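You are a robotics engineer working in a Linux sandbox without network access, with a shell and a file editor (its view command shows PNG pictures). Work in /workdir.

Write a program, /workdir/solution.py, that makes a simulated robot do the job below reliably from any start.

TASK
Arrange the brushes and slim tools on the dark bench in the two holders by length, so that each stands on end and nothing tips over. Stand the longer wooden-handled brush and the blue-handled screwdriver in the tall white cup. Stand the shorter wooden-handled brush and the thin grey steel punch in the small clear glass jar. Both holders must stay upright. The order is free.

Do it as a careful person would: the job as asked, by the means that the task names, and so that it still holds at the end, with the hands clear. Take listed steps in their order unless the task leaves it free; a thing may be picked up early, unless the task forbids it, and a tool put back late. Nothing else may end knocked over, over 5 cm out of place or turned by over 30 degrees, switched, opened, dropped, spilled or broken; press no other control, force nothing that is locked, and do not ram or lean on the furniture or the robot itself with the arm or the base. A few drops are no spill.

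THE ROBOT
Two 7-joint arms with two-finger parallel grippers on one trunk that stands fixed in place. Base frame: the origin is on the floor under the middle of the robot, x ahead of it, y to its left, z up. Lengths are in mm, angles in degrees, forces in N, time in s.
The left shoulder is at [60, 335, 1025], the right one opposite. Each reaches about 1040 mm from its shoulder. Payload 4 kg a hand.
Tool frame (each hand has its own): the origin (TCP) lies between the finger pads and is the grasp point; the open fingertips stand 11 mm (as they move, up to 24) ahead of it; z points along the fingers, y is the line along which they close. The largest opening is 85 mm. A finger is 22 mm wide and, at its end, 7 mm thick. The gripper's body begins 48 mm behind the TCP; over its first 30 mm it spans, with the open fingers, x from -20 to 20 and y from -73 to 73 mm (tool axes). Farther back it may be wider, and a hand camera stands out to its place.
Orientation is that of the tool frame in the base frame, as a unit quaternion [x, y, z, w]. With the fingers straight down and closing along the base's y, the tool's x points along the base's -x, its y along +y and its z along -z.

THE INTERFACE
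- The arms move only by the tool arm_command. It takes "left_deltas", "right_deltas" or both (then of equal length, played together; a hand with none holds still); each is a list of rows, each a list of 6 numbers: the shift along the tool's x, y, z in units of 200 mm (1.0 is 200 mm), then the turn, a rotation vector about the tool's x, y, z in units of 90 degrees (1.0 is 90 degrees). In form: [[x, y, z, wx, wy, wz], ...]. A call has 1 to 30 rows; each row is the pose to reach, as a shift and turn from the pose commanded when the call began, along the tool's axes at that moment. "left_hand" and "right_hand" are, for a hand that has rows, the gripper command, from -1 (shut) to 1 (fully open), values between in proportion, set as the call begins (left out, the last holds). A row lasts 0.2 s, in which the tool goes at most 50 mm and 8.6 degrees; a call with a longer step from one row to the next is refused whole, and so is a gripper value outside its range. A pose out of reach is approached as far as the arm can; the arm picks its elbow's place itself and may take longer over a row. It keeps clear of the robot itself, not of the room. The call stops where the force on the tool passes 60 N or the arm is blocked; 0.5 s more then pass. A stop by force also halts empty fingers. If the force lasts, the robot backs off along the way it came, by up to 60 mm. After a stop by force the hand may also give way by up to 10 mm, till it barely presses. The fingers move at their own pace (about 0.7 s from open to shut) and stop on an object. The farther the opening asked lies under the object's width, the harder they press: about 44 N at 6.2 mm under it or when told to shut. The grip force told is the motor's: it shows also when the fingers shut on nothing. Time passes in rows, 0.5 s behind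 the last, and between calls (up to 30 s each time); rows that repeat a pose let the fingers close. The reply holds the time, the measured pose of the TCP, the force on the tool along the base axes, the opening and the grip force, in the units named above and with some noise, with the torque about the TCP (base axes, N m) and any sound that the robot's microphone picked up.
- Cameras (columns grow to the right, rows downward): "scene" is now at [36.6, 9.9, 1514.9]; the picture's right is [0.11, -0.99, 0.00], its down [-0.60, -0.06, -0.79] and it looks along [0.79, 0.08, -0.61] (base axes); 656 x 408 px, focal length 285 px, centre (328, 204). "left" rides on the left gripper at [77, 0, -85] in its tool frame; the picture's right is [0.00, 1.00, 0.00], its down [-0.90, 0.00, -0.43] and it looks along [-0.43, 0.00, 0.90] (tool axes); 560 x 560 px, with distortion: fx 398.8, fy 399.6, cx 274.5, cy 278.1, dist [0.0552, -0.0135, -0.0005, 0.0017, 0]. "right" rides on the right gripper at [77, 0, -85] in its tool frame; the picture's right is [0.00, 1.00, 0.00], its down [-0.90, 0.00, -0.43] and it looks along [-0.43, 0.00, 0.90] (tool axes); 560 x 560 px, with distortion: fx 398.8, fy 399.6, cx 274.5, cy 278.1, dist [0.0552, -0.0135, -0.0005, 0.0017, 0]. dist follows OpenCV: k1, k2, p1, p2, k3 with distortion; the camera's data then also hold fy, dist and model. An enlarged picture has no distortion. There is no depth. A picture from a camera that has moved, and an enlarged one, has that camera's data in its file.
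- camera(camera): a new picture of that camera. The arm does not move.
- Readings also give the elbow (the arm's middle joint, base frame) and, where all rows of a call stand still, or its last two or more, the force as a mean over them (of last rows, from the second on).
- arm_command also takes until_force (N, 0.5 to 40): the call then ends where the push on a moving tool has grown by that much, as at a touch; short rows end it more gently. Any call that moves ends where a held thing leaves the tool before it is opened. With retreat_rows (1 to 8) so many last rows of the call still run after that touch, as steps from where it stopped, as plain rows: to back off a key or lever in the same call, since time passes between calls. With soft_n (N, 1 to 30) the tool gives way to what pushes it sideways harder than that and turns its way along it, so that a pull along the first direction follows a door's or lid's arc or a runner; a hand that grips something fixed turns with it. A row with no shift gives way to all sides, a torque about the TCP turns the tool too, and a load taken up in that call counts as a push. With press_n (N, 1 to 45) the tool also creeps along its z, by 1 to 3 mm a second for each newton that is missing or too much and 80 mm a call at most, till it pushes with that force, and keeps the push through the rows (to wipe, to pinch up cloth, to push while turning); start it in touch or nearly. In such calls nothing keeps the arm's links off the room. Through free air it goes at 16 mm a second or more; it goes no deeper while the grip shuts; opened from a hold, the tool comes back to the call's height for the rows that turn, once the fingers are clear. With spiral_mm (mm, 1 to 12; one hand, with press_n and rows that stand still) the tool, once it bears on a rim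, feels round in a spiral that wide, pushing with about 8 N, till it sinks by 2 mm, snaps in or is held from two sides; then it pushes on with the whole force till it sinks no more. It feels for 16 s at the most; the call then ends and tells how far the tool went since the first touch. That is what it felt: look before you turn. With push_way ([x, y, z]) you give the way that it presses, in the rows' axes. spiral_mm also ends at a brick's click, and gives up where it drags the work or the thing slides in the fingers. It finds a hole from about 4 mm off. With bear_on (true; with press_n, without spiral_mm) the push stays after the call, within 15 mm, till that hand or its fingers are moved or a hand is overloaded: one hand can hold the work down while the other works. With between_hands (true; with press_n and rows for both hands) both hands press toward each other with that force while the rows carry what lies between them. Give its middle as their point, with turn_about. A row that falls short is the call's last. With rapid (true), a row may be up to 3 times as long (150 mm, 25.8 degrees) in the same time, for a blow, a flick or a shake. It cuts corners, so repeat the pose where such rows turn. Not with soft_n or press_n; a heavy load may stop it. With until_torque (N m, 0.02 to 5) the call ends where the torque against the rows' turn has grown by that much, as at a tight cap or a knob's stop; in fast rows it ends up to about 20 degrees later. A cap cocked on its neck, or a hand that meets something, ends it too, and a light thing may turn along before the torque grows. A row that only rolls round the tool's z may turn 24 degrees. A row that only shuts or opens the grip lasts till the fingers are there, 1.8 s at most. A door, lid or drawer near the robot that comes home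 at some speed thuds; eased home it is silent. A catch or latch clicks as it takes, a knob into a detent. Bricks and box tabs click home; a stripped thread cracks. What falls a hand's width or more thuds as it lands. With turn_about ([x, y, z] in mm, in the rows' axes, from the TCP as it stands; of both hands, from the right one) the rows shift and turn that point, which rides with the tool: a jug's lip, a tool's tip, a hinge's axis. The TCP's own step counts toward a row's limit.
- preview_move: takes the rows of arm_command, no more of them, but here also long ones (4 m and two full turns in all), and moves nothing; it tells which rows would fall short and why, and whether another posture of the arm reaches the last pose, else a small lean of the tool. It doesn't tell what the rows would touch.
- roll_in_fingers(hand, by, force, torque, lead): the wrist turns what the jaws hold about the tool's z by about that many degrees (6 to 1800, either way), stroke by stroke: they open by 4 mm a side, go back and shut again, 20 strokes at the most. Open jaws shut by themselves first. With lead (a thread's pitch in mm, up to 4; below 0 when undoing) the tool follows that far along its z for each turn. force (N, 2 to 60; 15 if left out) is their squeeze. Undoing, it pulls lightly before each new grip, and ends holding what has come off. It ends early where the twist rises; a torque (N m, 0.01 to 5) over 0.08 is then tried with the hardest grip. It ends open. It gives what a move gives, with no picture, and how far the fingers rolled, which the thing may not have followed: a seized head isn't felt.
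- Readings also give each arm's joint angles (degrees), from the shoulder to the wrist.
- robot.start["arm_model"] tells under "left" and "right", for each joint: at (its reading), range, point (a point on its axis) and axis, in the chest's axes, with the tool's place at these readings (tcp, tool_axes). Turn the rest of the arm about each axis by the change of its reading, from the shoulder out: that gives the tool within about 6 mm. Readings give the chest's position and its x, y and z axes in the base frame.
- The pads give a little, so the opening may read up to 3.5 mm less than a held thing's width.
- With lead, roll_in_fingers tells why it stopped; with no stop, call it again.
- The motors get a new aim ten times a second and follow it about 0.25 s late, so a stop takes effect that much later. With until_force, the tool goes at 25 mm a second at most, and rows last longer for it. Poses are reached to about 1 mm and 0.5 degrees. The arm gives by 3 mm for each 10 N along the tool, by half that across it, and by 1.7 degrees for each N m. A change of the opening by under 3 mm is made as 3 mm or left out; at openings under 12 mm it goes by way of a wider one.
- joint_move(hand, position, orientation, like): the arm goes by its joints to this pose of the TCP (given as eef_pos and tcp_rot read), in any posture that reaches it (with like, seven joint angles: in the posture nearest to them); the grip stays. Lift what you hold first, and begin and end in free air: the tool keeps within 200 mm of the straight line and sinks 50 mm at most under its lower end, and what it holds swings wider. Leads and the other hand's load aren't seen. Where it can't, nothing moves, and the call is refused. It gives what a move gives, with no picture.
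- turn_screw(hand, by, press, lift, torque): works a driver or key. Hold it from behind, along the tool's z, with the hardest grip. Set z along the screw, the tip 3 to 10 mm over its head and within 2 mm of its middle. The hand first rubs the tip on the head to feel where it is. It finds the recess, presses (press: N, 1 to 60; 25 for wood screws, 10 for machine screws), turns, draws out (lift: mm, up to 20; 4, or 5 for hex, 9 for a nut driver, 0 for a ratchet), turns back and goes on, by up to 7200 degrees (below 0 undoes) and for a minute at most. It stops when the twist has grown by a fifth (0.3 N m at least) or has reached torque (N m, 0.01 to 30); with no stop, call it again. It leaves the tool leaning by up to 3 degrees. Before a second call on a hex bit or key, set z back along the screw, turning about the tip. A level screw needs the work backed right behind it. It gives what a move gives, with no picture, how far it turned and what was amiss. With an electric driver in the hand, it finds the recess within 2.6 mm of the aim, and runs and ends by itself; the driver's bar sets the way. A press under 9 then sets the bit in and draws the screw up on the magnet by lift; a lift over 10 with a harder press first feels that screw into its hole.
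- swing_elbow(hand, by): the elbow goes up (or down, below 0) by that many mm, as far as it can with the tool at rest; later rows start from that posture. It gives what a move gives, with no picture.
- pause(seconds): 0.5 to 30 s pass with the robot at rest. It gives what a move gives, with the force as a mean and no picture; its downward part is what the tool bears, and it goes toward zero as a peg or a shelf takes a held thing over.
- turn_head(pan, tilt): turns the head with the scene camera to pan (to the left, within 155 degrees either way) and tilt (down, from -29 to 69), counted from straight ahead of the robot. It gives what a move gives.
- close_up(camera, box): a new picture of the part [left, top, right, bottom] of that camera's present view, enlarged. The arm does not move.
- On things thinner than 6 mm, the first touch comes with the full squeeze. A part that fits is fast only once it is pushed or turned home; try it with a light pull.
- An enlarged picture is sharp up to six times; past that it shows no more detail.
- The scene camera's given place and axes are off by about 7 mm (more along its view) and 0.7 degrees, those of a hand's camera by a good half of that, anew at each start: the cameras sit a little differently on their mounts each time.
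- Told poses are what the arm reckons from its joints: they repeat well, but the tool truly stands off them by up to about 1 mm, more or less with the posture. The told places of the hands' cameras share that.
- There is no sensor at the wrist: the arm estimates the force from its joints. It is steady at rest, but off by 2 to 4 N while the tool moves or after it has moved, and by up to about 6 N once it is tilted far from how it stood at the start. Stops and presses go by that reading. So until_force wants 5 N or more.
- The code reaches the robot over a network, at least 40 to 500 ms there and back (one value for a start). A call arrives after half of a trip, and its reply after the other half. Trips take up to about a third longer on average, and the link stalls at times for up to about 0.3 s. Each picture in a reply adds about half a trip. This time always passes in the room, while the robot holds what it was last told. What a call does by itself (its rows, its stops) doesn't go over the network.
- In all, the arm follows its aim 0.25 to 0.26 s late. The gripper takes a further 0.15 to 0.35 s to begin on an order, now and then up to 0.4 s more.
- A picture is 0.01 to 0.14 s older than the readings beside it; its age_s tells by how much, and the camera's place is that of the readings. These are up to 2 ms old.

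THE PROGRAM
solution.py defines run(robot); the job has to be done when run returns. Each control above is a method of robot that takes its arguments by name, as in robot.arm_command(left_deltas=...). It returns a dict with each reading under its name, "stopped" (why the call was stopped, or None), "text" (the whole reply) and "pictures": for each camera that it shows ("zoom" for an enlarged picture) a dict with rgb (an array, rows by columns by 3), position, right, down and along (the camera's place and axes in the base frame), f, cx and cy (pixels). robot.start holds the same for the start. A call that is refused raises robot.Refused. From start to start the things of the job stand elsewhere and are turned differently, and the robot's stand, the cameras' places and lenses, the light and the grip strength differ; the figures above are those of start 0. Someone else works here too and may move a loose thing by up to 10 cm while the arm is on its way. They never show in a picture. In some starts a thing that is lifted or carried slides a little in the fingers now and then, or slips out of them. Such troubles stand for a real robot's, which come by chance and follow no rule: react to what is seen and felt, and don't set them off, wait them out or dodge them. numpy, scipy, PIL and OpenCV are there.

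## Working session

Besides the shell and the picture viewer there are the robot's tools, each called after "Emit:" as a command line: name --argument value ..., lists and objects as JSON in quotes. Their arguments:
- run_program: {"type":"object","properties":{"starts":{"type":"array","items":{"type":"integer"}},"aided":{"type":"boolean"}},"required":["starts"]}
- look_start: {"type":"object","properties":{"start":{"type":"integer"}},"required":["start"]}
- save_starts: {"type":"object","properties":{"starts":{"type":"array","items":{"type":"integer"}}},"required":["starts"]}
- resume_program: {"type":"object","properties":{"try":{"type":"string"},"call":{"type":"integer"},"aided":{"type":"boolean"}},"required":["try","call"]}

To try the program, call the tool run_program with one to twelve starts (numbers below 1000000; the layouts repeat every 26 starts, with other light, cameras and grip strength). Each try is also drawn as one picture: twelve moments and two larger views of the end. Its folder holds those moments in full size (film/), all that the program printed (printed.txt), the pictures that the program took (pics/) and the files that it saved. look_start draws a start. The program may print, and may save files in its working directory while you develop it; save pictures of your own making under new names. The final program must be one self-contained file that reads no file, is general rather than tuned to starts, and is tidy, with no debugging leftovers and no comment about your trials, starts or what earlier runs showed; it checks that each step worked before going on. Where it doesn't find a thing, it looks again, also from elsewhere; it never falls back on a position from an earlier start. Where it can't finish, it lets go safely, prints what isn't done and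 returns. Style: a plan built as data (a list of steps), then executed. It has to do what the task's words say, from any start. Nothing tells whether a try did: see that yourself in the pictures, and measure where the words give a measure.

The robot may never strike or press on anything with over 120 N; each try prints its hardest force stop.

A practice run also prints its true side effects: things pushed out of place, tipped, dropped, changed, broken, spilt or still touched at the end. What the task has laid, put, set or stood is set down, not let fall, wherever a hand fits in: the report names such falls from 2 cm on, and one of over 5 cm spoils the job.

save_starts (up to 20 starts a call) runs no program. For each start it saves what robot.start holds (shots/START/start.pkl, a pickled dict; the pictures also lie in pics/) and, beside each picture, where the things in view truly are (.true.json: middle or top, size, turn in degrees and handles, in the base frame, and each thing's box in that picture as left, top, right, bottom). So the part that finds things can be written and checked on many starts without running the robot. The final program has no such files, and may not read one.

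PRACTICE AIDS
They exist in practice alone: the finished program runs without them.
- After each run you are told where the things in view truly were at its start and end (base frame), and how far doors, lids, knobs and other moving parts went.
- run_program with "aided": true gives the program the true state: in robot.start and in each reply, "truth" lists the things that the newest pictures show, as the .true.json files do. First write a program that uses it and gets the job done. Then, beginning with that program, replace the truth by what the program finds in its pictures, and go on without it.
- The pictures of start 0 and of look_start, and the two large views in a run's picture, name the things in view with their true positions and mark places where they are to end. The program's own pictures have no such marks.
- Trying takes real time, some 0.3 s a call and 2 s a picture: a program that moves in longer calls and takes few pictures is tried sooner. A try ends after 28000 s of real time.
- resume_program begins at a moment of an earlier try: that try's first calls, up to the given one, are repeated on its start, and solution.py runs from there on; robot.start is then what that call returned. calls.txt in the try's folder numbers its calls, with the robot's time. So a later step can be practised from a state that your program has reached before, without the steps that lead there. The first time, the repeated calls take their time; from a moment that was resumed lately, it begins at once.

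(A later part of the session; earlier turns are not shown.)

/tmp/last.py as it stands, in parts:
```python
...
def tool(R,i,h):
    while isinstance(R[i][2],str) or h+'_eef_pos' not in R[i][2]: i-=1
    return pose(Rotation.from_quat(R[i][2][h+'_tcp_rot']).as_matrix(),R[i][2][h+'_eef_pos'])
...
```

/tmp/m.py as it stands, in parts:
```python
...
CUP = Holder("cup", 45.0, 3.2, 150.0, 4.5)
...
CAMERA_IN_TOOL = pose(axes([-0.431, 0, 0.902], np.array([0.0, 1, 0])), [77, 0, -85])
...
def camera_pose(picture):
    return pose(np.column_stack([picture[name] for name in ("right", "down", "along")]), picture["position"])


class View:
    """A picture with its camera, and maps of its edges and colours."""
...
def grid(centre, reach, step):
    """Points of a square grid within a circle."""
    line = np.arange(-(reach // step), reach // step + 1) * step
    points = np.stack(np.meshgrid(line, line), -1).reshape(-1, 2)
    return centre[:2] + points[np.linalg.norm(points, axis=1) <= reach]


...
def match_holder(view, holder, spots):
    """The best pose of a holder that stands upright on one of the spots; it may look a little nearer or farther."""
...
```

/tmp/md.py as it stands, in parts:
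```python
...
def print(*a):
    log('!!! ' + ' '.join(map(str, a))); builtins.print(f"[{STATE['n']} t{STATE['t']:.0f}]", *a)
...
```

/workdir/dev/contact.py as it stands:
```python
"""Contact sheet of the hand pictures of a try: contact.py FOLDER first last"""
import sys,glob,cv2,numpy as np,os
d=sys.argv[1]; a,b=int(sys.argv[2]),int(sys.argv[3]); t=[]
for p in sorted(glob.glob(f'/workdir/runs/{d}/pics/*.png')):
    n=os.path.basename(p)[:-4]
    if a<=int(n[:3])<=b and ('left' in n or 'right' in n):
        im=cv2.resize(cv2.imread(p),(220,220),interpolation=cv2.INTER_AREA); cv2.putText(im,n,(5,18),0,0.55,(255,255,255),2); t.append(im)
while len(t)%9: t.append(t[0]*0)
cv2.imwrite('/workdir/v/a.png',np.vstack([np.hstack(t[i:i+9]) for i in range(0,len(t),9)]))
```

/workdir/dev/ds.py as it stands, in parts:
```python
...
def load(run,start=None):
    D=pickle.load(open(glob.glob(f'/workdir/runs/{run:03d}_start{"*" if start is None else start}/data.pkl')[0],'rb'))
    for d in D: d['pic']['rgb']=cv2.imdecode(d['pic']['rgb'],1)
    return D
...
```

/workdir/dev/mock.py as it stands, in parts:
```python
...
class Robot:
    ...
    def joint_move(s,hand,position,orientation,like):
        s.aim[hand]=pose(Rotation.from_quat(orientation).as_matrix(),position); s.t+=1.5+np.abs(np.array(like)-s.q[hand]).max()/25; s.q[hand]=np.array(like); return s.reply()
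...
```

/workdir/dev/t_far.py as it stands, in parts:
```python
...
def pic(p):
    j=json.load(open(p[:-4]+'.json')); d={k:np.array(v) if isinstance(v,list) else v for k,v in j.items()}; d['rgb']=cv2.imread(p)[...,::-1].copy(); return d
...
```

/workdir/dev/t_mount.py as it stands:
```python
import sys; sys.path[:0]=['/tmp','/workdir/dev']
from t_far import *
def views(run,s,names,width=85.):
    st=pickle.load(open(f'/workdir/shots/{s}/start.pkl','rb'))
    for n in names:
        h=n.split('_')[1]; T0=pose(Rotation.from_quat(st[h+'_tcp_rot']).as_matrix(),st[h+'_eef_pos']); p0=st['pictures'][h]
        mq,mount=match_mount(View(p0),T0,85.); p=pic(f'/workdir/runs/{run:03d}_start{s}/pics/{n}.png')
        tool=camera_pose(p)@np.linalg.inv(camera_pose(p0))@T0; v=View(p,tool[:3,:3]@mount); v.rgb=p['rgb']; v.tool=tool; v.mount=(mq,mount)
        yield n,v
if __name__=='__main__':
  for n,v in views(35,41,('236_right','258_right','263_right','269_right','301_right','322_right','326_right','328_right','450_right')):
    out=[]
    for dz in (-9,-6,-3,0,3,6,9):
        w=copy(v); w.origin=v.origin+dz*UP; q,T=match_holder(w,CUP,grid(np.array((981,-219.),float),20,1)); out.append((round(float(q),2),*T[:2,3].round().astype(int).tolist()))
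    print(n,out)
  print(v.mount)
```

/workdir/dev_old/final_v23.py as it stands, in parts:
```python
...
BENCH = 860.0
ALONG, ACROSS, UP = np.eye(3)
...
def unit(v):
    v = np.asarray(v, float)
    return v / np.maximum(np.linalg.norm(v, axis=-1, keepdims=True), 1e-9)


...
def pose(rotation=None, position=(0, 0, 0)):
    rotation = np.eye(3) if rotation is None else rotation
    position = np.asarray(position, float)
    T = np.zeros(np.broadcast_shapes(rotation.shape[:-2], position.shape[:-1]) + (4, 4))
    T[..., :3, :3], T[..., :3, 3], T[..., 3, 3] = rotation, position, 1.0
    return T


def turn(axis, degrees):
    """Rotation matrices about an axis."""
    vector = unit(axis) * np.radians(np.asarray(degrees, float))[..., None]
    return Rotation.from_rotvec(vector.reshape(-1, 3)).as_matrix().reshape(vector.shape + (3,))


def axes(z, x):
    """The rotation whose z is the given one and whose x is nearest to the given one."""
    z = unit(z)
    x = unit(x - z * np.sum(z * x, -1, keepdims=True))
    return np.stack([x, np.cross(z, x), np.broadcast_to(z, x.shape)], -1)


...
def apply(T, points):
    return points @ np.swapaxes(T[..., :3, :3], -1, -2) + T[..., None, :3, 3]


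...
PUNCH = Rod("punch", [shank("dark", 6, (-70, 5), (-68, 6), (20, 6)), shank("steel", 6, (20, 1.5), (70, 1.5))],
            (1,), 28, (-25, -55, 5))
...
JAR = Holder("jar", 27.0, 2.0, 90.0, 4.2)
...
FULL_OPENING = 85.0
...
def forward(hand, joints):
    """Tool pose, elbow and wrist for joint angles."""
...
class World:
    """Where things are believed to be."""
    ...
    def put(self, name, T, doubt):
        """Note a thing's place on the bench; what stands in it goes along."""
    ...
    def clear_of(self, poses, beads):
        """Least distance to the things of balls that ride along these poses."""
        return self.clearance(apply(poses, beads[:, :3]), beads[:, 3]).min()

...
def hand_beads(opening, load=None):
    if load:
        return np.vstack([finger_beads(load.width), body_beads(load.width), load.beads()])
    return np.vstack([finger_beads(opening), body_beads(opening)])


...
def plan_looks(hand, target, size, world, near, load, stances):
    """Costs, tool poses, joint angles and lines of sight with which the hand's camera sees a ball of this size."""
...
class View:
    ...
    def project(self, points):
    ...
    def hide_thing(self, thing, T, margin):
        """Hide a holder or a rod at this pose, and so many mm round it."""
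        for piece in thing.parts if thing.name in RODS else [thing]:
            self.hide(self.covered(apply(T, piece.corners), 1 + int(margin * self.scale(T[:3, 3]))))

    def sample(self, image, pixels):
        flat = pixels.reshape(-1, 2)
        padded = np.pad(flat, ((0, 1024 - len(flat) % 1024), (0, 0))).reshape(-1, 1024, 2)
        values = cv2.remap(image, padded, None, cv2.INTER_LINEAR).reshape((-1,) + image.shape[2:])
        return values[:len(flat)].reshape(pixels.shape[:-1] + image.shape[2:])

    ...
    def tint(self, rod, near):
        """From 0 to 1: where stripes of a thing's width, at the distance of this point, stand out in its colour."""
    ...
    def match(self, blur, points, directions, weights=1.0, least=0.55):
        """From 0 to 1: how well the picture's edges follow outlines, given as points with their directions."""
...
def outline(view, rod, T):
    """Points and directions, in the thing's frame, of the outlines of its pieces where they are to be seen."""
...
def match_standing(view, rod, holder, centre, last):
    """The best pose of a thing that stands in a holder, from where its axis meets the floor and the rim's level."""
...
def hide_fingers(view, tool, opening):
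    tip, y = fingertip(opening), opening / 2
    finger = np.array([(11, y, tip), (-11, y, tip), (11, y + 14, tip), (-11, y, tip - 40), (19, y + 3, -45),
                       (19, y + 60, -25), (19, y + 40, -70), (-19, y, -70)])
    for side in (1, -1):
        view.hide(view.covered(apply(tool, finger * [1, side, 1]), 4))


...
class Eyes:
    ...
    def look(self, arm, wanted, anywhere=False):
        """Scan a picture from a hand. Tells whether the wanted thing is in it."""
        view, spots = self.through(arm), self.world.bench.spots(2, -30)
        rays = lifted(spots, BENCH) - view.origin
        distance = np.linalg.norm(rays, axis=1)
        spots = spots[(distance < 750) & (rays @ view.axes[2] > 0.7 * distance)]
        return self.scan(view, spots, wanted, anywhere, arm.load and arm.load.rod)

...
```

View /workdir/v/ends41.png

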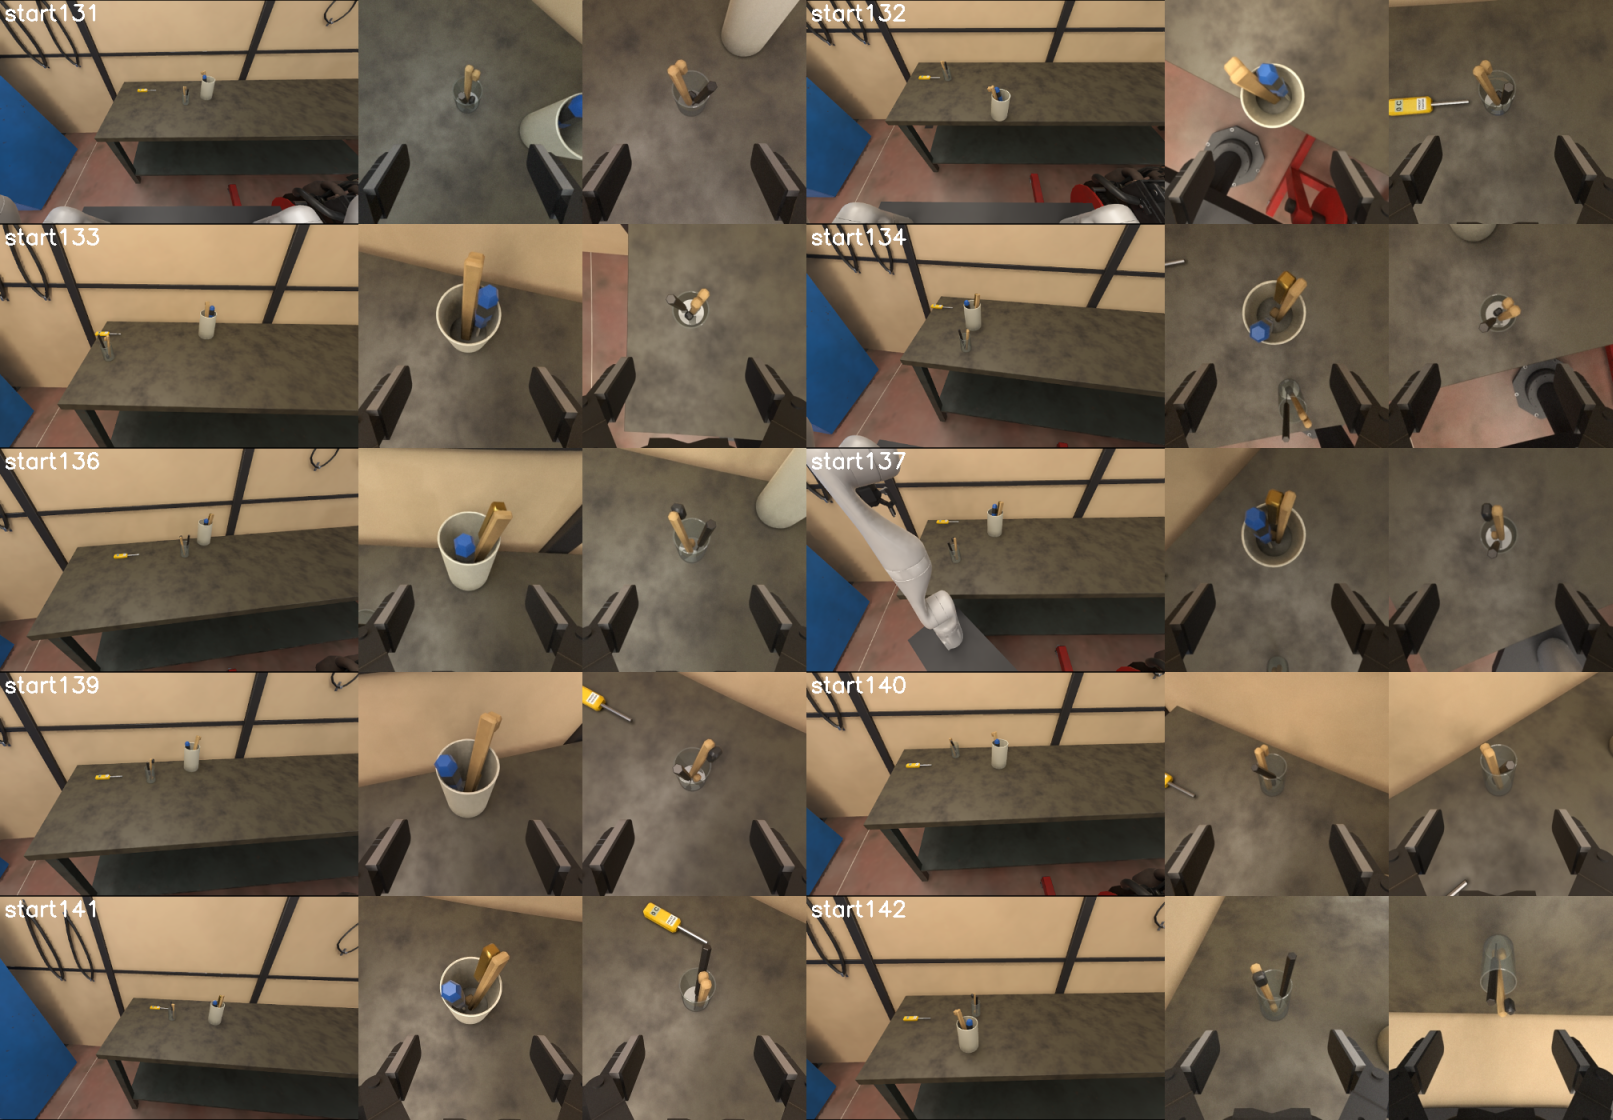

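View /workdir/v/a.png

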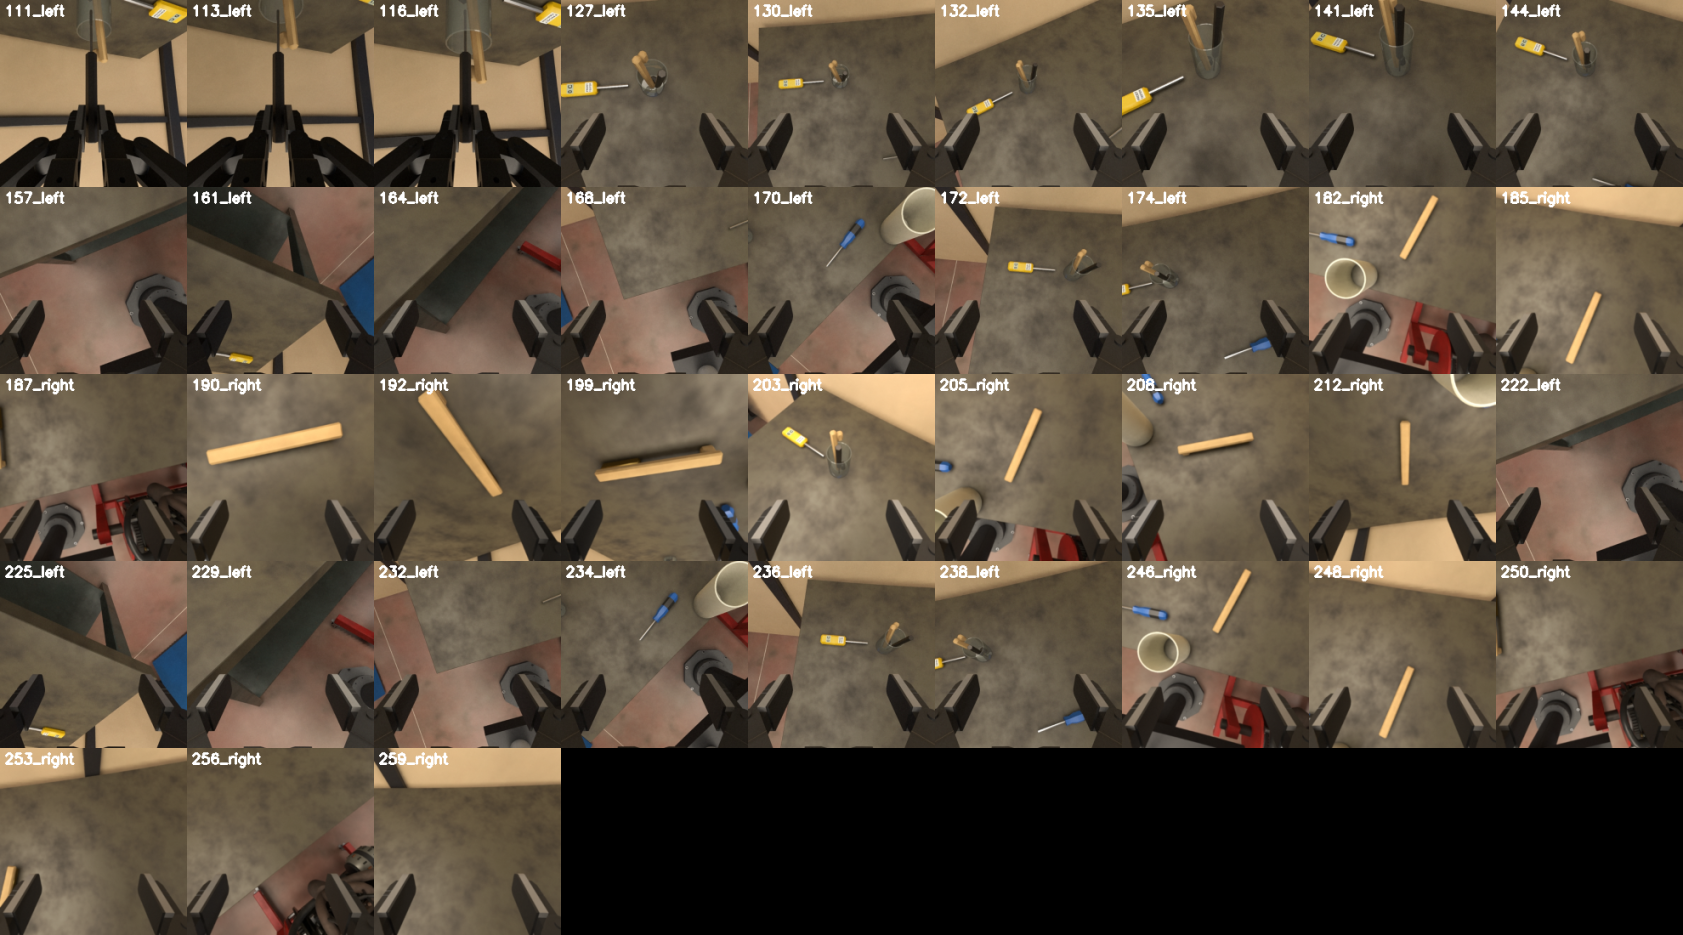

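Emit:
save_starts --starts '[43,44,45,46,47,48,49,67,76,77,130,135,138]'

```text
shots/43: start.pkl, pics/000_scene.true.json, pics/000_right.true.json, pics/000_left.true.json
shots/44: start.pkl, pics/000_scene.true.json, pics/000_right.true.json, pics/000_left.true.json
shots/45: start.pkl, pics/000_scene.true.json, pics/000_right.true.json, pics/000_left.true.json
shots/46: start.pkl, pics/000_scene.true.json, pics/000_right.true.json, pics/000_left.true.json
shots/47: start.pkl, pics/000_scene.true.json, pics/000_right.true.json, pics/000_left.true.json
shots/48: start.pkl, pics/000_scene.true.json, pics/000_right.true.json, pics/000_left.true.json
shots/49: start.pkl, pics/000_scene.true.json, pics/000_right.true.json, pics/000_left.true.json
shots/67: start.pkl, pics/000_scene.true.json, pics/000_right.true.json, pics/000_left.true.json
shots/76: start.pkl, pics/000_scene.true.json, pics/000_right.true.json, pics/000_left.true.json
shots/77: start.pkl, pics/000_scene.true.json, pics/000_right.true.json, pics/000_left.true.json
shots/130: start.pkl, pics/000_scene.true.json, pics/000_right.true.json, pics/000_left.true.json
shots/135: start.pkl, pics/000_scene.true.json, pics/000_right.true.json, pics/000_left.true.json
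shots/138: start.pkl, pics/000_scene.true.json, pics/000_right.true.json, pics/000_left.true.json
```

Emit:
save_starts --starts '[131,132,133,134,136,137,139,140,141,142]'

```text
shots/131: start.pkl, pics/000_scene.true.json, pics/000_right.true.json, pics/000_left.true.json
shots/132: start.pkl, pics/000_scene.true.json, pics/000_right.true.json, pics/000_left.true.json
shots/133: start.pkl, pics/000_scene.true.json, pics/000_right.true.json, pics/000_left.true.json
shots/134: start.pkl, pics/000_scene.true.json, pics/000_right.true.json, pics/000_left.true.json
shots/136: start.pkl, pics/000_scene.true.json, pics/000_right.true.json, pics/000_left.true.json
shots/137: start.pkl, pics/000_scene.true.json, pics/000_right.true.json, pics/000_left.true.json
shots/139: start.pkl, pics/000_scene.true.json, pics/000_right.true.json, pics/000_left.true.json
shots/140: start.pkl, pics/000_scene.true.json, pics/000_right.true.json, pics/000_left.true.json
shots/141: start.pkl, pics/000_scene.true.json, pics/000_right.true.json, pics/000_left.true.json
shots/142: start.pkl, pics/000_scene.true.json, pics/000_right.true.json, pics/000_left.true.json
```

```bash
cd /workdir; cat > dev/when.py <<'E'
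"""When did the cup move?  when.py FOLDER oldx oldy newx newy"""
import sys; sys.path[:0]=['/tmp','/workdir/dev']
from t_far import *
import os
d=sys.argv[1]; old,new=np.array(sys.argv[2:6],float).reshape(2,2)
calls=[l.split() for l in open(f'/workdir/runs/{d}/calls.txt') if 'camera' in l or 'close_up' in l]
files=[f for f in sorted(glob.glob(f'/workdir/runs/{d}/pics/*.png')) if not os.path.basename(f).startswith('000')]
hits=0
for c,f in zip(calls,files):
    n=os.path.basename(f)[:-4]
    if not ('left' in n or 'right' in n): continue
    p=pic(f); v=View(p); tool=camera_pose(p)@np.linalg.inv(CAMERA_IN_TOOL)
    q=[match_holder(v,CUP,grid(x,8,2))[0] for x in (old,new)]
    print('call',c[0],c[1],n,'tcp',tool[:3,3].round(),'old/new',np.round(q,2)); hits+=q[1]>.4
    if hits==2: break
E
OMP_NUM_THREADS=1 python3 dev/when.py 041_start142 577 -25 579 51 | tail -14
```

```text
call 114 241.6 144_left tcp [ 650.  247. 1016.] old/new [0.   0.07]
call 119 253.4 149_left tcp [ 643.   52. 1074.] old/new [0.06 0.14]
call 123 266.9 154_left tcp [ 747.   58. 1080.] old/new [0. 0.]
call 125 268.6 156_left tcp [ 782.   31. 1080.] old/new [0. 0.]
call 127 272.1 158_left tcp [ 782.   30. 1034.] old/new [0. 0.]
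call 133 287.7 165_left tcp [ 642.   54. 1073.] old/new [0.07 0.11]
call 137 301.0 170_left tcp [ 747.   59. 1080.] old/new [0. 0.]
call 139 302.8 172_left tcp [ 782.   30. 1080.] old/new [0. 0.]
call 141 306.3 174_left tcp [ 782.   30. 1034.] old/new [0. 0.]
call 154 337.6 189_right tcp [ 732.  -15. 1054.] old/new [0.02 0.12]
call 156 346.1 192_right tcp [ 694.  -34. 1197.] old/new [0.16 0.4 ]
call 165 367.4 202_left tcp [ 744.   96. 1112.] old/new [0.04 0.13]
call 167 371.5 204_left tcp [ 754.   34. 1042.] old/new [0.03 0.2 ]
call 170 376.7 207_left tcp [ 679.   65. 1108.] old/new [0.06 0.45]
```

```bash
cd /workdir; OMP_NUM_THREADS=1 python3 dev/when.py 041_start142 577 -25 579 51 | head -22; python3 - <<'E'
import cv2,glob,numpy as np,os
t=[]
for p in sorted(glob.glob(f'/workdir/runs/041_start142/film/*.png'))[:8]:
    im=cv2.imread(p); h,w=im.shape[:2]; im=cv2.resize(im[int(.15*h):int(.8*h),int(.15*w):int(.8*w)],(400,250),interpolation=cv2.INTER_CUBIC)
    cv2.putText(im,f'{os.path.basename(p)[3:-4]}',(5,22),0,0.7,(255,255,255),2); t.append(im)
cv2.imwrite('/workdir/v/b.png',np.vstack([np.hstack(t[:4]),np.hstack(t[4:])]))
E
```

```text
call 20 35.0 026_right tcp [ 540.  -39. 1133.] old/new [0.84 0.05]
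call 22 40.7 029_right tcp [ 751.    2. 1054.] old/new [0.06 0.02]
call 24 45.6 031_right tcp [ 500.  145. 1043.] old/new [0.14 0.06]
call 35 70.8 046_left tcp [ 497.  239. 1018.] old/new [0.13 0.03]
call 38 76.6 050_left tcp [495. 235. 929.] old/new [0.   0.01]
call 54 109.7 071_right tcp [ 534.  -51. 1133.] old/new [0.85 0.03]
call 56 115.2 074_right tcp [ 737.  -13. 1054.] old/new [0.12 0.03]
call 58 119.4 076_right tcp [ 525.  164. 1043.] old/new [0.09 0.07]
call 67 140.8 088_left tcp [ 498.  277. 1018.] old/new [0.  0.1]
call 70 145.8 091_left tcp [495. 275. 928.] old/new [0. 0.]
call 76 156.3 098_left tcp [ 596.  275. 1019.] old/new [0.   0.04]
call 78 159.8 101_left tcp [ 818.  153. 1027.] old/new [0. 0.]
call 83 174.7 107_left tcp [ 779.   73. 1089.] old/new [0. 0.]
call 85 176.1 109_left tcp [ 779.   75. 1091.] old/new [0. 0.]
call 87 178.1 111_left tcp [ 802.   36. 1090.] old/new [0. 0.]
call 89 181.6 114_left tcp [ 803.   37. 1043.] old/new [0. 0.]
call 99 207.0 126_left tcp [ 753.   81. 1055.] old/new [0.03 0.08]
call 105 223.9 133_left tcp [ 621.  215. 1016.] old/new [0.   0.16]
call 108 229.0 137_left tcp [661. 205. 926.] old/new [0. 0.]
call 114 241.6 144_left tcp [ 650.  247. 1016.] old/new [0.   0.07]
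call 119 253.4 149_left tcp [ 643.   52. 1074.] old/new [0.06 0.14]
call 123 266.9 154_left tcp [ 747.   58. 1080.] old/new [0. 0.]
```

View /workdir/v/b.png

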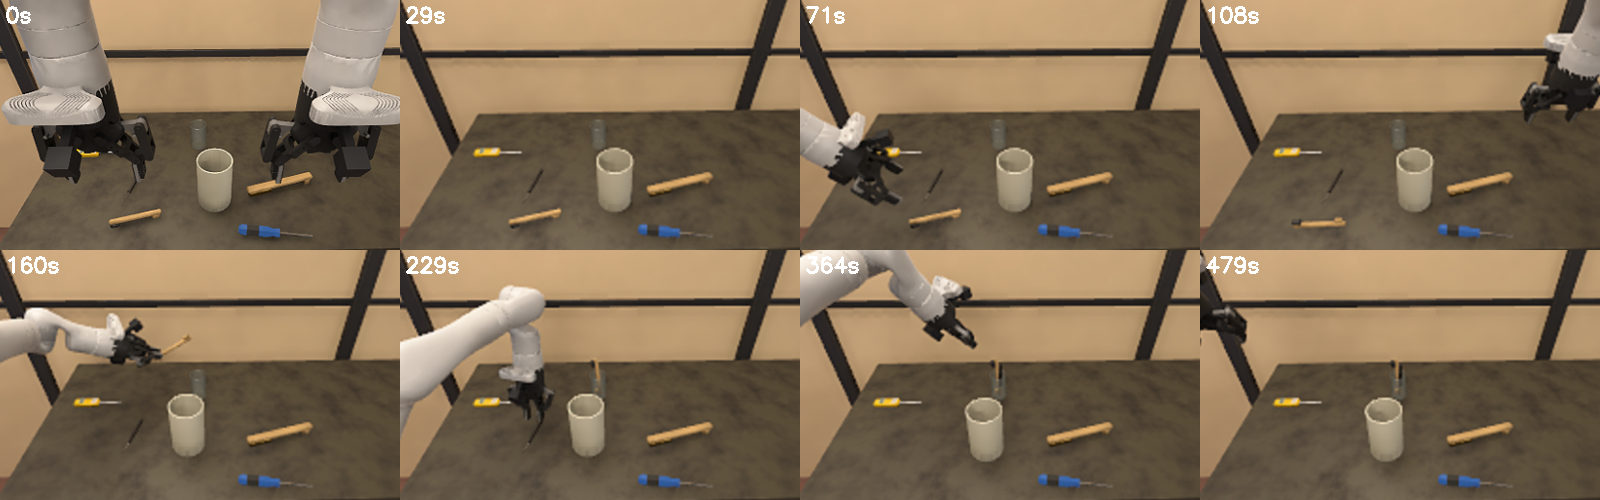

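```bash
cd /workdir; sed -n 53,67p runs/041_start142/calls.txt | tr '\n' ';'; cat > solution.py <<'E'
def run(robot):
    s = robot.pause(seconds=0.5)
    print({k: s[k] for k in ("right_eef_pos", "right_joint angles")})
    r = robot.camera(camera="scene")
    print([t for t in r.get("truth", []) if "cup" in t["name"]])
E
```

```text
53 109.7 s joint_move;54 109.7 s camera;55 115.1 s joint_move;56 115.2 s camera;57 119.4 s joint_move;58 119.4 s camera;59 124.3 s joint_move;60 126.7 s joint_move;61 129.0 s joint_move;62 131.1 s joint_move;63 133.7 s joint_move;64 136.2 s joint_move;65 138.8 s joint_move;66 140.8 s arm_command;67 140.8 s camera;
```

Emit:
resume_program --try "041_start142" --call 56 --aided true

```text
start 142: the program ran to its end; ended at 116 s after 2 calls; force stops 0; side effects: none; picture: runs/044_start142/film.png
truly, at the start (base frame, mm): paste brush middle [513.0, 179.0, 872.0], turned 104.0 degrees; catch jar middle [811.0, 22.0, 905.0], turned -82.0 degrees; pin punch middle [625.0, 212.0, 865.0], turned 166.0 degrees; brass brush middle [614.0, -213.0, 875.0], turned 105.0 degrees; condensate cup middle [577.0, -25.0, 935.0], turned -29.0 degrees; screwdriver middle [461.0, -171.0, 872.0], turned -98.0 degrees
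truly, at the end (base frame, mm): 
{'right_eef_pos': [737.1, -13.6, 1055.0], 'right_joint angles': [24.5, 37.8, -0.7, 61.4, 0.3, 45.4, 0.4]}
[]
```

Emit:
resume_program --try "041_start142" --call 58 --aided true

```text
start 142: the program ran to its end; ended at 121 s after 2 calls; force stops 0; side effects: none; picture: runs/045_start142/film.png
truly, at the start (base frame, mm): paste brush middle [513.0, 179.0, 872.0], turned 104.0 degrees; catch jar middle [811.0, 22.0, 905.0], turned -82.0 degrees; pin punch middle [625.0, 212.0, 865.0], turned 166.0 degrees; brass brush middle [614.0, -213.0, 875.0], turned 105.0 degrees; condensate cup middle [577.0, -25.0, 935.0], turned -29.0 degrees; screwdriver middle [461.0, -171.0, 872.0], turned -98.0 degrees
truly, at the end (base frame, mm): 
{'right_eef_pos': [525.1, 163.4, 1044.2], 'right_joint angles': [46.0, 38.2, -1.1, 55.5, 0.7, 66.7, -0.1]}
[]
```

```bash
cd /workdir; cp dev_old/final_v23.py solution.py; cat >> solution.py <<'E'


def run(robot):
    world = World()
    world.put("cup", pose(None, [577.0, -25.0, BENCH]), 0)
    r = robot.pause(seconds=0.5)
    looks = plan_looks("left", np.array([577.0, 0, 950]), 45, world, np.array(r["left_joint angles"]), None, [(35, 520), (25, 520)])
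    _, T, q, _ = min(looks, key=lambda look: look[3][1])
    robot.joint_move(hand="left", position=T[:3, 3].tolist(), like=q.tolist(), orientation=Rotation.from_matrix(T[:3, :3]).as_quat().tolist())
    corners = [np.array(r["right_joint angles"]), np.array([24.5, 37.8, -0.7, 61.4, 0.3, 45.4, 0.4]), np.array([46.0, 38.2, -1.1, 55.5, 0.7, 66.7, -0.1])]
    beads = hand_beads(FULL_OPENING)
    for q in [*np.linspace(corners[0], corners[1], 8)[1:], *np.linspace(corners[1], corners[2], 13)[1:]]:
        T = forward("right", q)[0]
        r = robot.joint_move(hand="right", position=T[:3, 3].tolist(), like=q.tolist(),
                             orientation=Rotation.from_matrix(T[:3, :3]).as_quat().tolist())
        cup = [t for t in robot.camera(camera="left")["truth"] if "cup" in t["name"]]
        now = pose(Rotation.from_quat(r["right_tcp_rot"]).as_matrix(), r["right_eef_pos"])
        print(r["right_eef_pos"], "gap", round(float(world.clear_of(now[None], beads))), "force", r["right_wrist_force"], [(t["centre"], t["yaw"], t["tilt"]) for t in cup])
        if cup:
            world.put("cup", pose(None, [*cup[0]["centre"][:2], BENCH]), 0)
E
```

```text
(no output)
```

Emit:
resume_program --try "041_start142" --call 54 --aided true

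```text
start 142: the program ran to its end; ended at 136 s after 40 calls; force stops 0; side effects: none; picture: runs/046_start142/film.png
truly, at the start (base frame, mm): paste brush middle [513.0, 179.0, 872.0], turned 104.0 degrees; catch jar middle [811.0, 22.0, 905.0], turned -82.0 degrees; pin punch middle [625.0, 212.0, 865.0], turned 166.0 degrees; brass brush middle [614.0, -213.0, 875.0], turned 105.0 degrees; condensate cup middle [577.0, -25.0, 935.0], turned -29.0 degrees; screwdriver middle [461.0, -171.0, 872.0], turned -98.0 degrees
truly, at the end (base frame, mm): 
[565.3, -48.5, 1124.4] gap 101 force [-0.5, 0.5, 1.4] []
[595.2, -41.0, 1113.2] gap 92 force [0.6, 1.0, 0.3] []
[625.4, -34.2, 1103.3] gap 80 force [0.9, 1.1, 0.2] []
[654.1, -29.0, 1091.8] gap 71 force [0.3, 1.8, 0.4] []
[682.6, -25.2, 1079.1] gap 72 force [0.8, 0.8, 0.4] []
[711.0, -21.5, 1067.8] gap 85 force [0.5, 2.4, 0.1] []
[737.5, -19.3, 1054.9] gap 96 force [0.4, 0.5, 0.5] []
[722.7, -1.3, 1053.2] gap 90 force [1.2, 0.5, 2.2] []
[707.4, 16.8, 1051.6] gap 86 force [0.1, 0.5, 0.8] []
[691.7, 34.3, 1050.2] gap 86 force [0.9, 0.3, 0.9] []
[674.7, 50.9, 1048.5] gap 80 force [0.5, 1.6, 0.5] []
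[657.4, 67.6, 1048.5] gap 73 force [0.6, 0.5, 0.7] []
[639.6, 82.3, 1046.7] gap 67 force [1.8, 0.5, 0.0] []
[621.5, 97.1, 1045.5] gap 65 force [0.4, -0.3, 1.3] []
[603.5, 110.0, 1044.3] gap 66 force [0.7, 1.0, 0.8] []
[584.2, 122.6, 1044.8] gap 72 force [0.8, 0.2, -0.1] []
[565.1, 135.1, 1043.7] gap 80 force [1.2, 1.0, 0.2] []
[545.9, 146.5, 1043.9] gap 88 force [-0.2, 1.5, -0.5] []
[526.4, 156.6, 1044.3] gap 97 force [1.1, 0.5, 0.1] []
```

```bash
cd /workdir; cp dev_old/final_v23.py solution.py; grep -n "^FROM_ABOVE\|^FROM_AFAR\|^PAST_A_LOAD\|^BERTH\|^WIDTHS\|^SHARP" -A1 solution.py
```

```text
348:SHARP, LOOSE, VAGUE = 2.0, 12.0, 25.0  # how far a place may be off: seen from near, just let go, otherwise
349:BERTH = 100.0  # a holder is passed at this distance or above its top, since someone else may have moved it
350-
--
483:WIDTHS = (((30, 30, 10), (0.15, 0.15, 0.6)), ((30, 30, 0), (0.15, 0.15, 0.1)),
484-          ((30, 30, -np.inf), 0.15), ((12, 12, -np.inf), 0.02))
--
796:FROM_ABOVE = list(itertools.product((88, 72, 58, 45), (230, 290, 380)))  # elevations and distances of the camera
797:PAST_A_LOAD = list(itertools.product((50, 38, 62), (240, 300, 380)))
798:FROM_AFAR = list(itertools.product((88, 70, 55, 42), (450, 550)))
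799-
```

```bash
cd /workdir; cmp solution.py dev_old/final_v23.py && echo restored; ls runs/046_start142/pics | grep png | tr '\n' ' '; python3 dev/contact.py 046_start142 1 200; python3 -c "
import cv2; im=cv2.imread('/workdir/v/a.png'); cv2.imwrite('/workdir/v/a.png',cv2.resize(im,None,fx=.8,fy=.8,interpolation=cv2.INTER_AREA))"
```

```text
restored
072_right.png 077_left.png 079_left.png 081_left.png 083_left.png 085_left.png 087_left.png 090_left.png 092_left.png 094_left.png 096_left.png 098_left.png 100_left.png 102_left.png 104_left.png 107_left.png 109_left.png 111_left.png 113_left.png 115_left.png 
```

View /workdir/v/a.png

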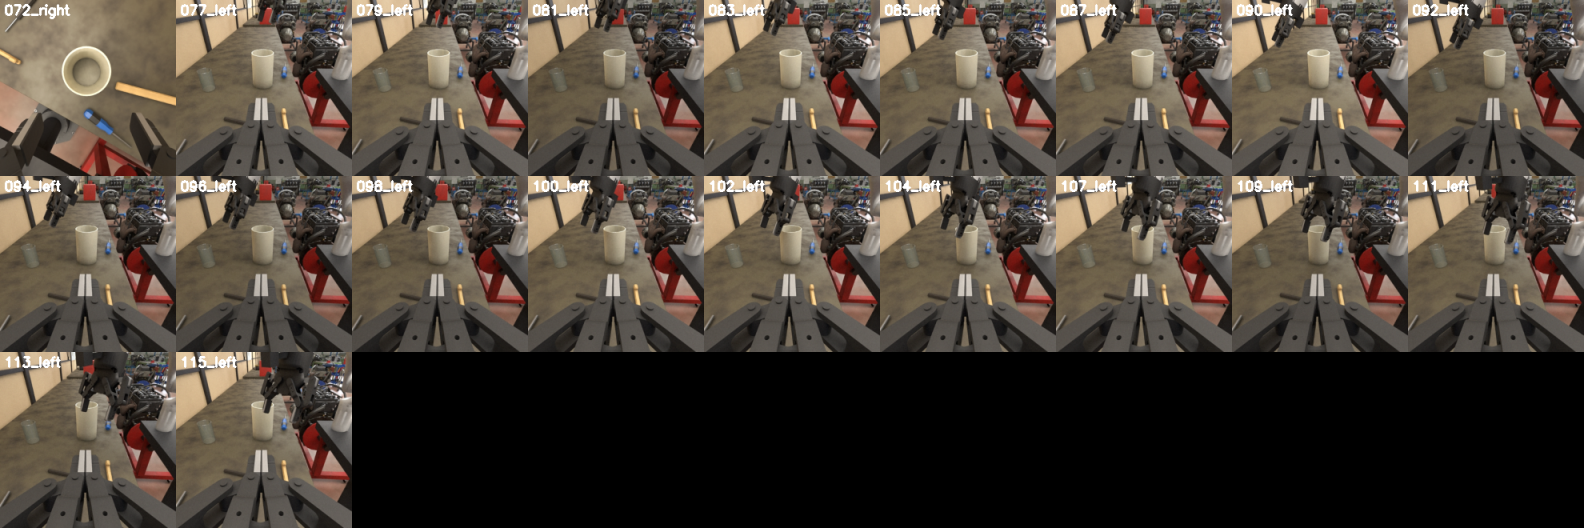

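```bash
cd /workdir; cat > solution.py <<'E'
def run(robot):
    s = robot.pause(seconds=0.5)
    print({k: s[k] for k in ("right_eef_pos", "left_eef_pos")})
    robot.camera(camera="scene")
E
```

```text
(no output)
```

Emit:
resume_program --try "041_start142" --call 61 --aided true

```text
start 142: the program ran to its end; ended at 130 s after 2 calls; force stops 0; side effects: none; picture: runs/047_start142/film.png
truly, at the start (base frame, mm): paste brush middle [513.0, 179.0, 872.0], turned 104.0 degrees; catch jar middle [811.0, 22.0, 905.0], turned -82.0 degrees; pin punch middle [625.0, 212.0, 865.0], turned 166.0 degrees; brass brush middle [614.0, -213.0, 875.0], turned 105.0 degrees; condensate cup middle [577.0, -25.0, 935.0], turned -29.0 degrees; screwdriver middle [461.0, -171.0, 872.0], turned -98.0 degrees
truly, at the end (base frame, mm): 
{'right_eef_pos': [331.3, -683.9, 1152.5], 'left_eef_pos': [91.2, 688.9, 1177.8]}
```

```bash
cd /workdir; cp dev_old/final_v23.py solution.py; cat dev/t_punch.py; cat > dev/mk_jars.py <<'E'
"""Views of the full jar from the unaided tries of runs 35-41 -> /workdir/dev/jars.pkl"""
import sys,os,re; sys.path[:0]=['/tmp','/workdir/dev']
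from t_mount import *
from multiprocessing import Pool
END={50:((976,92),(981,101),(967,78)),51:((755,356),(757,370),(762,359)),39:((923,-70),(928,-57),(917,-77)),40:((934,-101),(936,-113),(940,-86)),41:((863,-31),(869,-15),(854,-29)),42:((789,187),(791,177),(782,202)),
43:((976,148),(979,158),(966,135)),44:((824,116),(827,106),(817,130)),45:((731,49),(746,57),(727,33)),46:((791,404),(796,413),(780,391)),47:((777,261),(786,253),(769,276)),48:((568,121),(578,121),(552,120)),49:((912,93),(926,96),(906,78)),
67:((863,-31),(862,-18),(860,-40)),76:((976,92),(978,102),(966,79)),77:((755,356),(768,366),(759,340)),130:((962,172),(968,182),(954,158)),135:((503,183),(513,182),(486,184)),138:((754,-92),(767,-92),(740,-84)),
131:((768,-40),(779,-36),(754,-46)),132:((895,270),(904,277),(881,260)),133:((681,372),(685,367),(686,387)),134:((585,195),(585,186),(575,208)),136:((836,-143),(842,-131),(837,-159)),137:((306,590),(317,599),(290,589)),
139:((828,81),(838,72),(813,83)),140:((969,139),(968,149),(961,138)),141:((809,115),(807,105),(816,115)),142:((811,22),(820,28),(796,15))}
def one(s):
    d=[x for x in glob.glob(f'/workdir/runs/0*_start{s}') if int(os.path.basename(x)[:3]) in (35,37,38,41)][0]; run=int(os.path.basename(d)[:3]); jar=np.array([*END[s][0],BENCH],float)
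    names=[os.path.basename(f)[:-4] for f in sorted(glob.glob(d+'/pics/*.png')) if ('left' in f or 'right' in f) and '/000' not in f]
    keep=[]
    for n in names:
        j=json.load(open(f'{d}/pics/{n}.json')); ray=jar+90*UP-j['position']; R=np.column_stack([j['right'],j['down'],j['along']]); r=ray@R
        if min(abs(np.linalg.norm(ray)-x) for x in (230,290,380))<14 and abs(r[0]/r[2])<.08 and abs(r[1]/r[2]+.14)<.08: keep.append(n)
    out=[]
    for n,v in views(run,s,keep):
        hide_fingers(v,v.tool,85.); q,T=match_holder(v,JAR,grid(jar,10,2))
        p=pic(f'{d}/pics/{n}.png'); out.append(dict(start=s,name=n,pic=dict(p,rgb=cv2.imencode('.png',p['rgb'])[1]),tool=v.tool,mount=v.mount[1],T=T,q=q,jar=jar,brush=END[s][1],punch=END[s][2]))
    return out
if __name__=='__main__':
    with Pool(2) as p: D=[x for o in p.map(one,list(END),1) for x in o]
    pickle.dump(D,open('/workdir/dev/jars.pkl','wb')); print(len(D),Counter(d['start'] for d in D))
E
time OMP_NUM_THREADS=1 python3 dev/mk_jars.py
```

```text
"""Punch in the jar: quality when present and when absent."""
import sys,os; sys.argv=['',sys.argv[1],'x']; sys.path.insert(0,'/workdir/dev')
from t_stand import *
UPRIGHT=lambda d,x=0: M.pose(M.turn(M.ACROSS,90),d['T'][:3,3]+[x,0,90])
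def first(d):
    v,h=view(d); return M.match_standing(v,M.SHORT_BRUSH,h,d['T'][:3,3],d['last'].get('short brush',UPRIGHT(d)))
def punch(a):
    d,(q0,B)=a; v,h=view(d); v.hide_thing(M.SHORT_BRUSH,B,1); c=d['T'][:3,3]
    q,T=M.match_standing(v,M.PUNCH,h,c,d['last'].get('punch',UPRIGHT(d,-10))); t=d['truth'].get('punch')
    e=t and np.linalg.norm(T[:2,3]-c[:2]-t['centre'][:2]+d['near'][:2])
    return d['tag'],bool(t),q,e,np.linalg.norm(np.cross(T[:3,0],M.unit(T[:3,3]-v.origin))),np.degrees(np.arcsin(M.unit(v.origin-c-[0,0,90])[2]))
if __name__=='__main__':
    S=[d for d in D if d['holder']=='jar' and 'short brush' in d['truth']]
    with Pool(2) as p:
        if not os.path.exists('/tmp/first_jar.pkl'): pickle.dump(p.map(first,S,2),open('/tmp/first_jar.pkl','wb'))
        O=p.map(punch,list(zip(S,pickle.load(open('/tmp/first_jar.pkl','rb')))),2)
    pickle.dump(O,open('/tmp/punch.pkl','wb'))
    for there in (True,False):
        o=sorted((x for x in O if x[1]==there),key=lambda x:x[2] if there else -x[2]); print(there,len(o),'q',np.percentile([x[2] for x in o],[0,10,25,50,75,90,100]).round(2),'>.3:',sum(x[2]>.3 for x in o))
        for x in o[:12]: print('    ',x[0],f'q{x[2]:.2f} e{x[3] or 0:.0f} sin{x[4]:.2f} elev{x[5]:.0f}')
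    print('err of accepted',np.percentile([x[3] for x in O if x[1] and x[2]>.3],[50,75,90,100]).round(1))
140 Counter({142: 11, 39: 7, 45: 7, 139: 7, 41: 6, 44: 6, 46: 6, 47: 6, 132: 6, 140: 6, 135: 5, 131: 5, 137: 5, 51: 4, 40: 4, 42: 4, 67: 4, 77: 4, 138: 4, 133: 4, 136: 4, 141: 4, 50: 3, 43: 3, 48: 3, 49: 3, 76: 3, 130: 3, 134: 3})
real	0m16.919s
user	0m29.459s
sys	0m1.229s
```

```bash
cd /workdir; cmp solution.py dev_old/final_v23.py && echo restored; ls runs/047_start142/pics; OMP_NUM_THREADS=1 python3 - <<'E'
import sys; sys.path[:0]=['/tmp','/workdir/dev']
from t_far import *
for f in [sorted(glob.glob('/workdir/runs/047_start142/pics/*scene.png'))[-1],'/workdir/runs/041_start142/pics/000_scene.png']:
    v=View(pic(f)); q,T=match_holder(v,CUP,grid(np.array([578.,10]),110,3)); print(f[-30:],round(q,2),T[:2,3].round())
E
cat > dev/t_jars.py <<'E'
import sys,pickle,os,importlib; sys.path[:0]=['/tmp','/workdir/dev']
import numpy as np,cv2
from multiprocessing import Pool
M=importlib.import_module(sys.argv[1] if len(sys.argv)>1 else 'm')
D=pickle.load(open('/workdir/dev/jars.pkl','rb'))
def view(d):
    v=M.View(dict(d['pic'],rgb=cv2.imdecode(d['pic']['rgb'],1)),d['tool'][:3,:3]@d['mount']); M.hide_fingers(v,d['tool'],85.); v.rgb=cv2.imdecode(d['pic']['rgb'],1); return v
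def guess(d,key):
    off=np.array([*(np.array(d[key])-d['jar'][:2]),0.]); return M.pose(M.axes(M.unit(-M.UP*70-off*.5),M.ACROSS)@np.eye(3)[[2,1,0]].T*[1,1,-1],d['T'][:3,3]+off*.7+[0,0,70])
def first(d):
    return M.match_standing(view(d),M.SHORT_BRUSH,M.JAR,d['T'][:3,3],M.pose(M.turn(M.ACROSS,90),d['T'][:3,3]+[*(np.array(d['brush'])-d['jar'][:2]),70]))
def punch(a):
    d,(q0,B)=a; v=view(d); v.hide_thing(M.SHORT_BRUSH,B,1); c=d['T'][:3,3]
    q,T=M.match_standing(v,M.PUNCH,M.JAR,c,M.pose(M.turn(M.ACROSS,90),c+[*(np.array(d['punch'])-d['jar'][:2]),74]))
    pts,dr=M.outline(v,M.PUNCH,T); edges=v.match(0,M.apply(T,pts),dr@T[:3,:3].T)
    px=v.project(M.apply(T,M.PUNCH.stations)); paint=v.sample(v.tint(M.PUNCH,c+70*M.UP),px)@M.PUNCH.paint/max(v.sample(v.open,px)@M.PUNCH.paint.clip(0),.55)
    return dict(start=d['start'],name=d['name'],jq=d['q'],q0=q0,q=q,T=T,B=B,edges=edges,paint=paint,e=np.linalg.norm(T[:2,3]-c[:2]-d['punch']+d['jar'][:2]),sin=np.linalg.norm(np.cross(T[:3,0],M.unit(T[:3,3]-v.origin))),elev=np.degrees(np.arcsin(M.unit(v.origin-c-[0,0,90])[2])),dist=np.linalg.norm(v.origin-c-[0,0,90]))
if __name__=='__main__':
    with Pool(2) as p:
        if not os.path.exists('/tmp/jars_first.pkl'): pickle.dump(p.map(first,D,2),open('/tmp/jars_first.pkl','wb'))
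        O=p.map(punch,list(zip(D,pickle.load(open('/tmp/jars_first.pkl','rb')))),2)
    pickle.dump(O,open('/tmp/jars_out.pkl','wb'))
E
(OMP_NUM_THREADS=1 timeout 570 python3 dev/t_jars.py m; echo done) 2>&1 | tail -3
```

```text
restored
085_scene.json
085_scene.png
47_start142/pics/085_scene.png 0.53 [607.  62.]
41_start142/pics/000_scene.png 0.53 [587. -12.]
done
```

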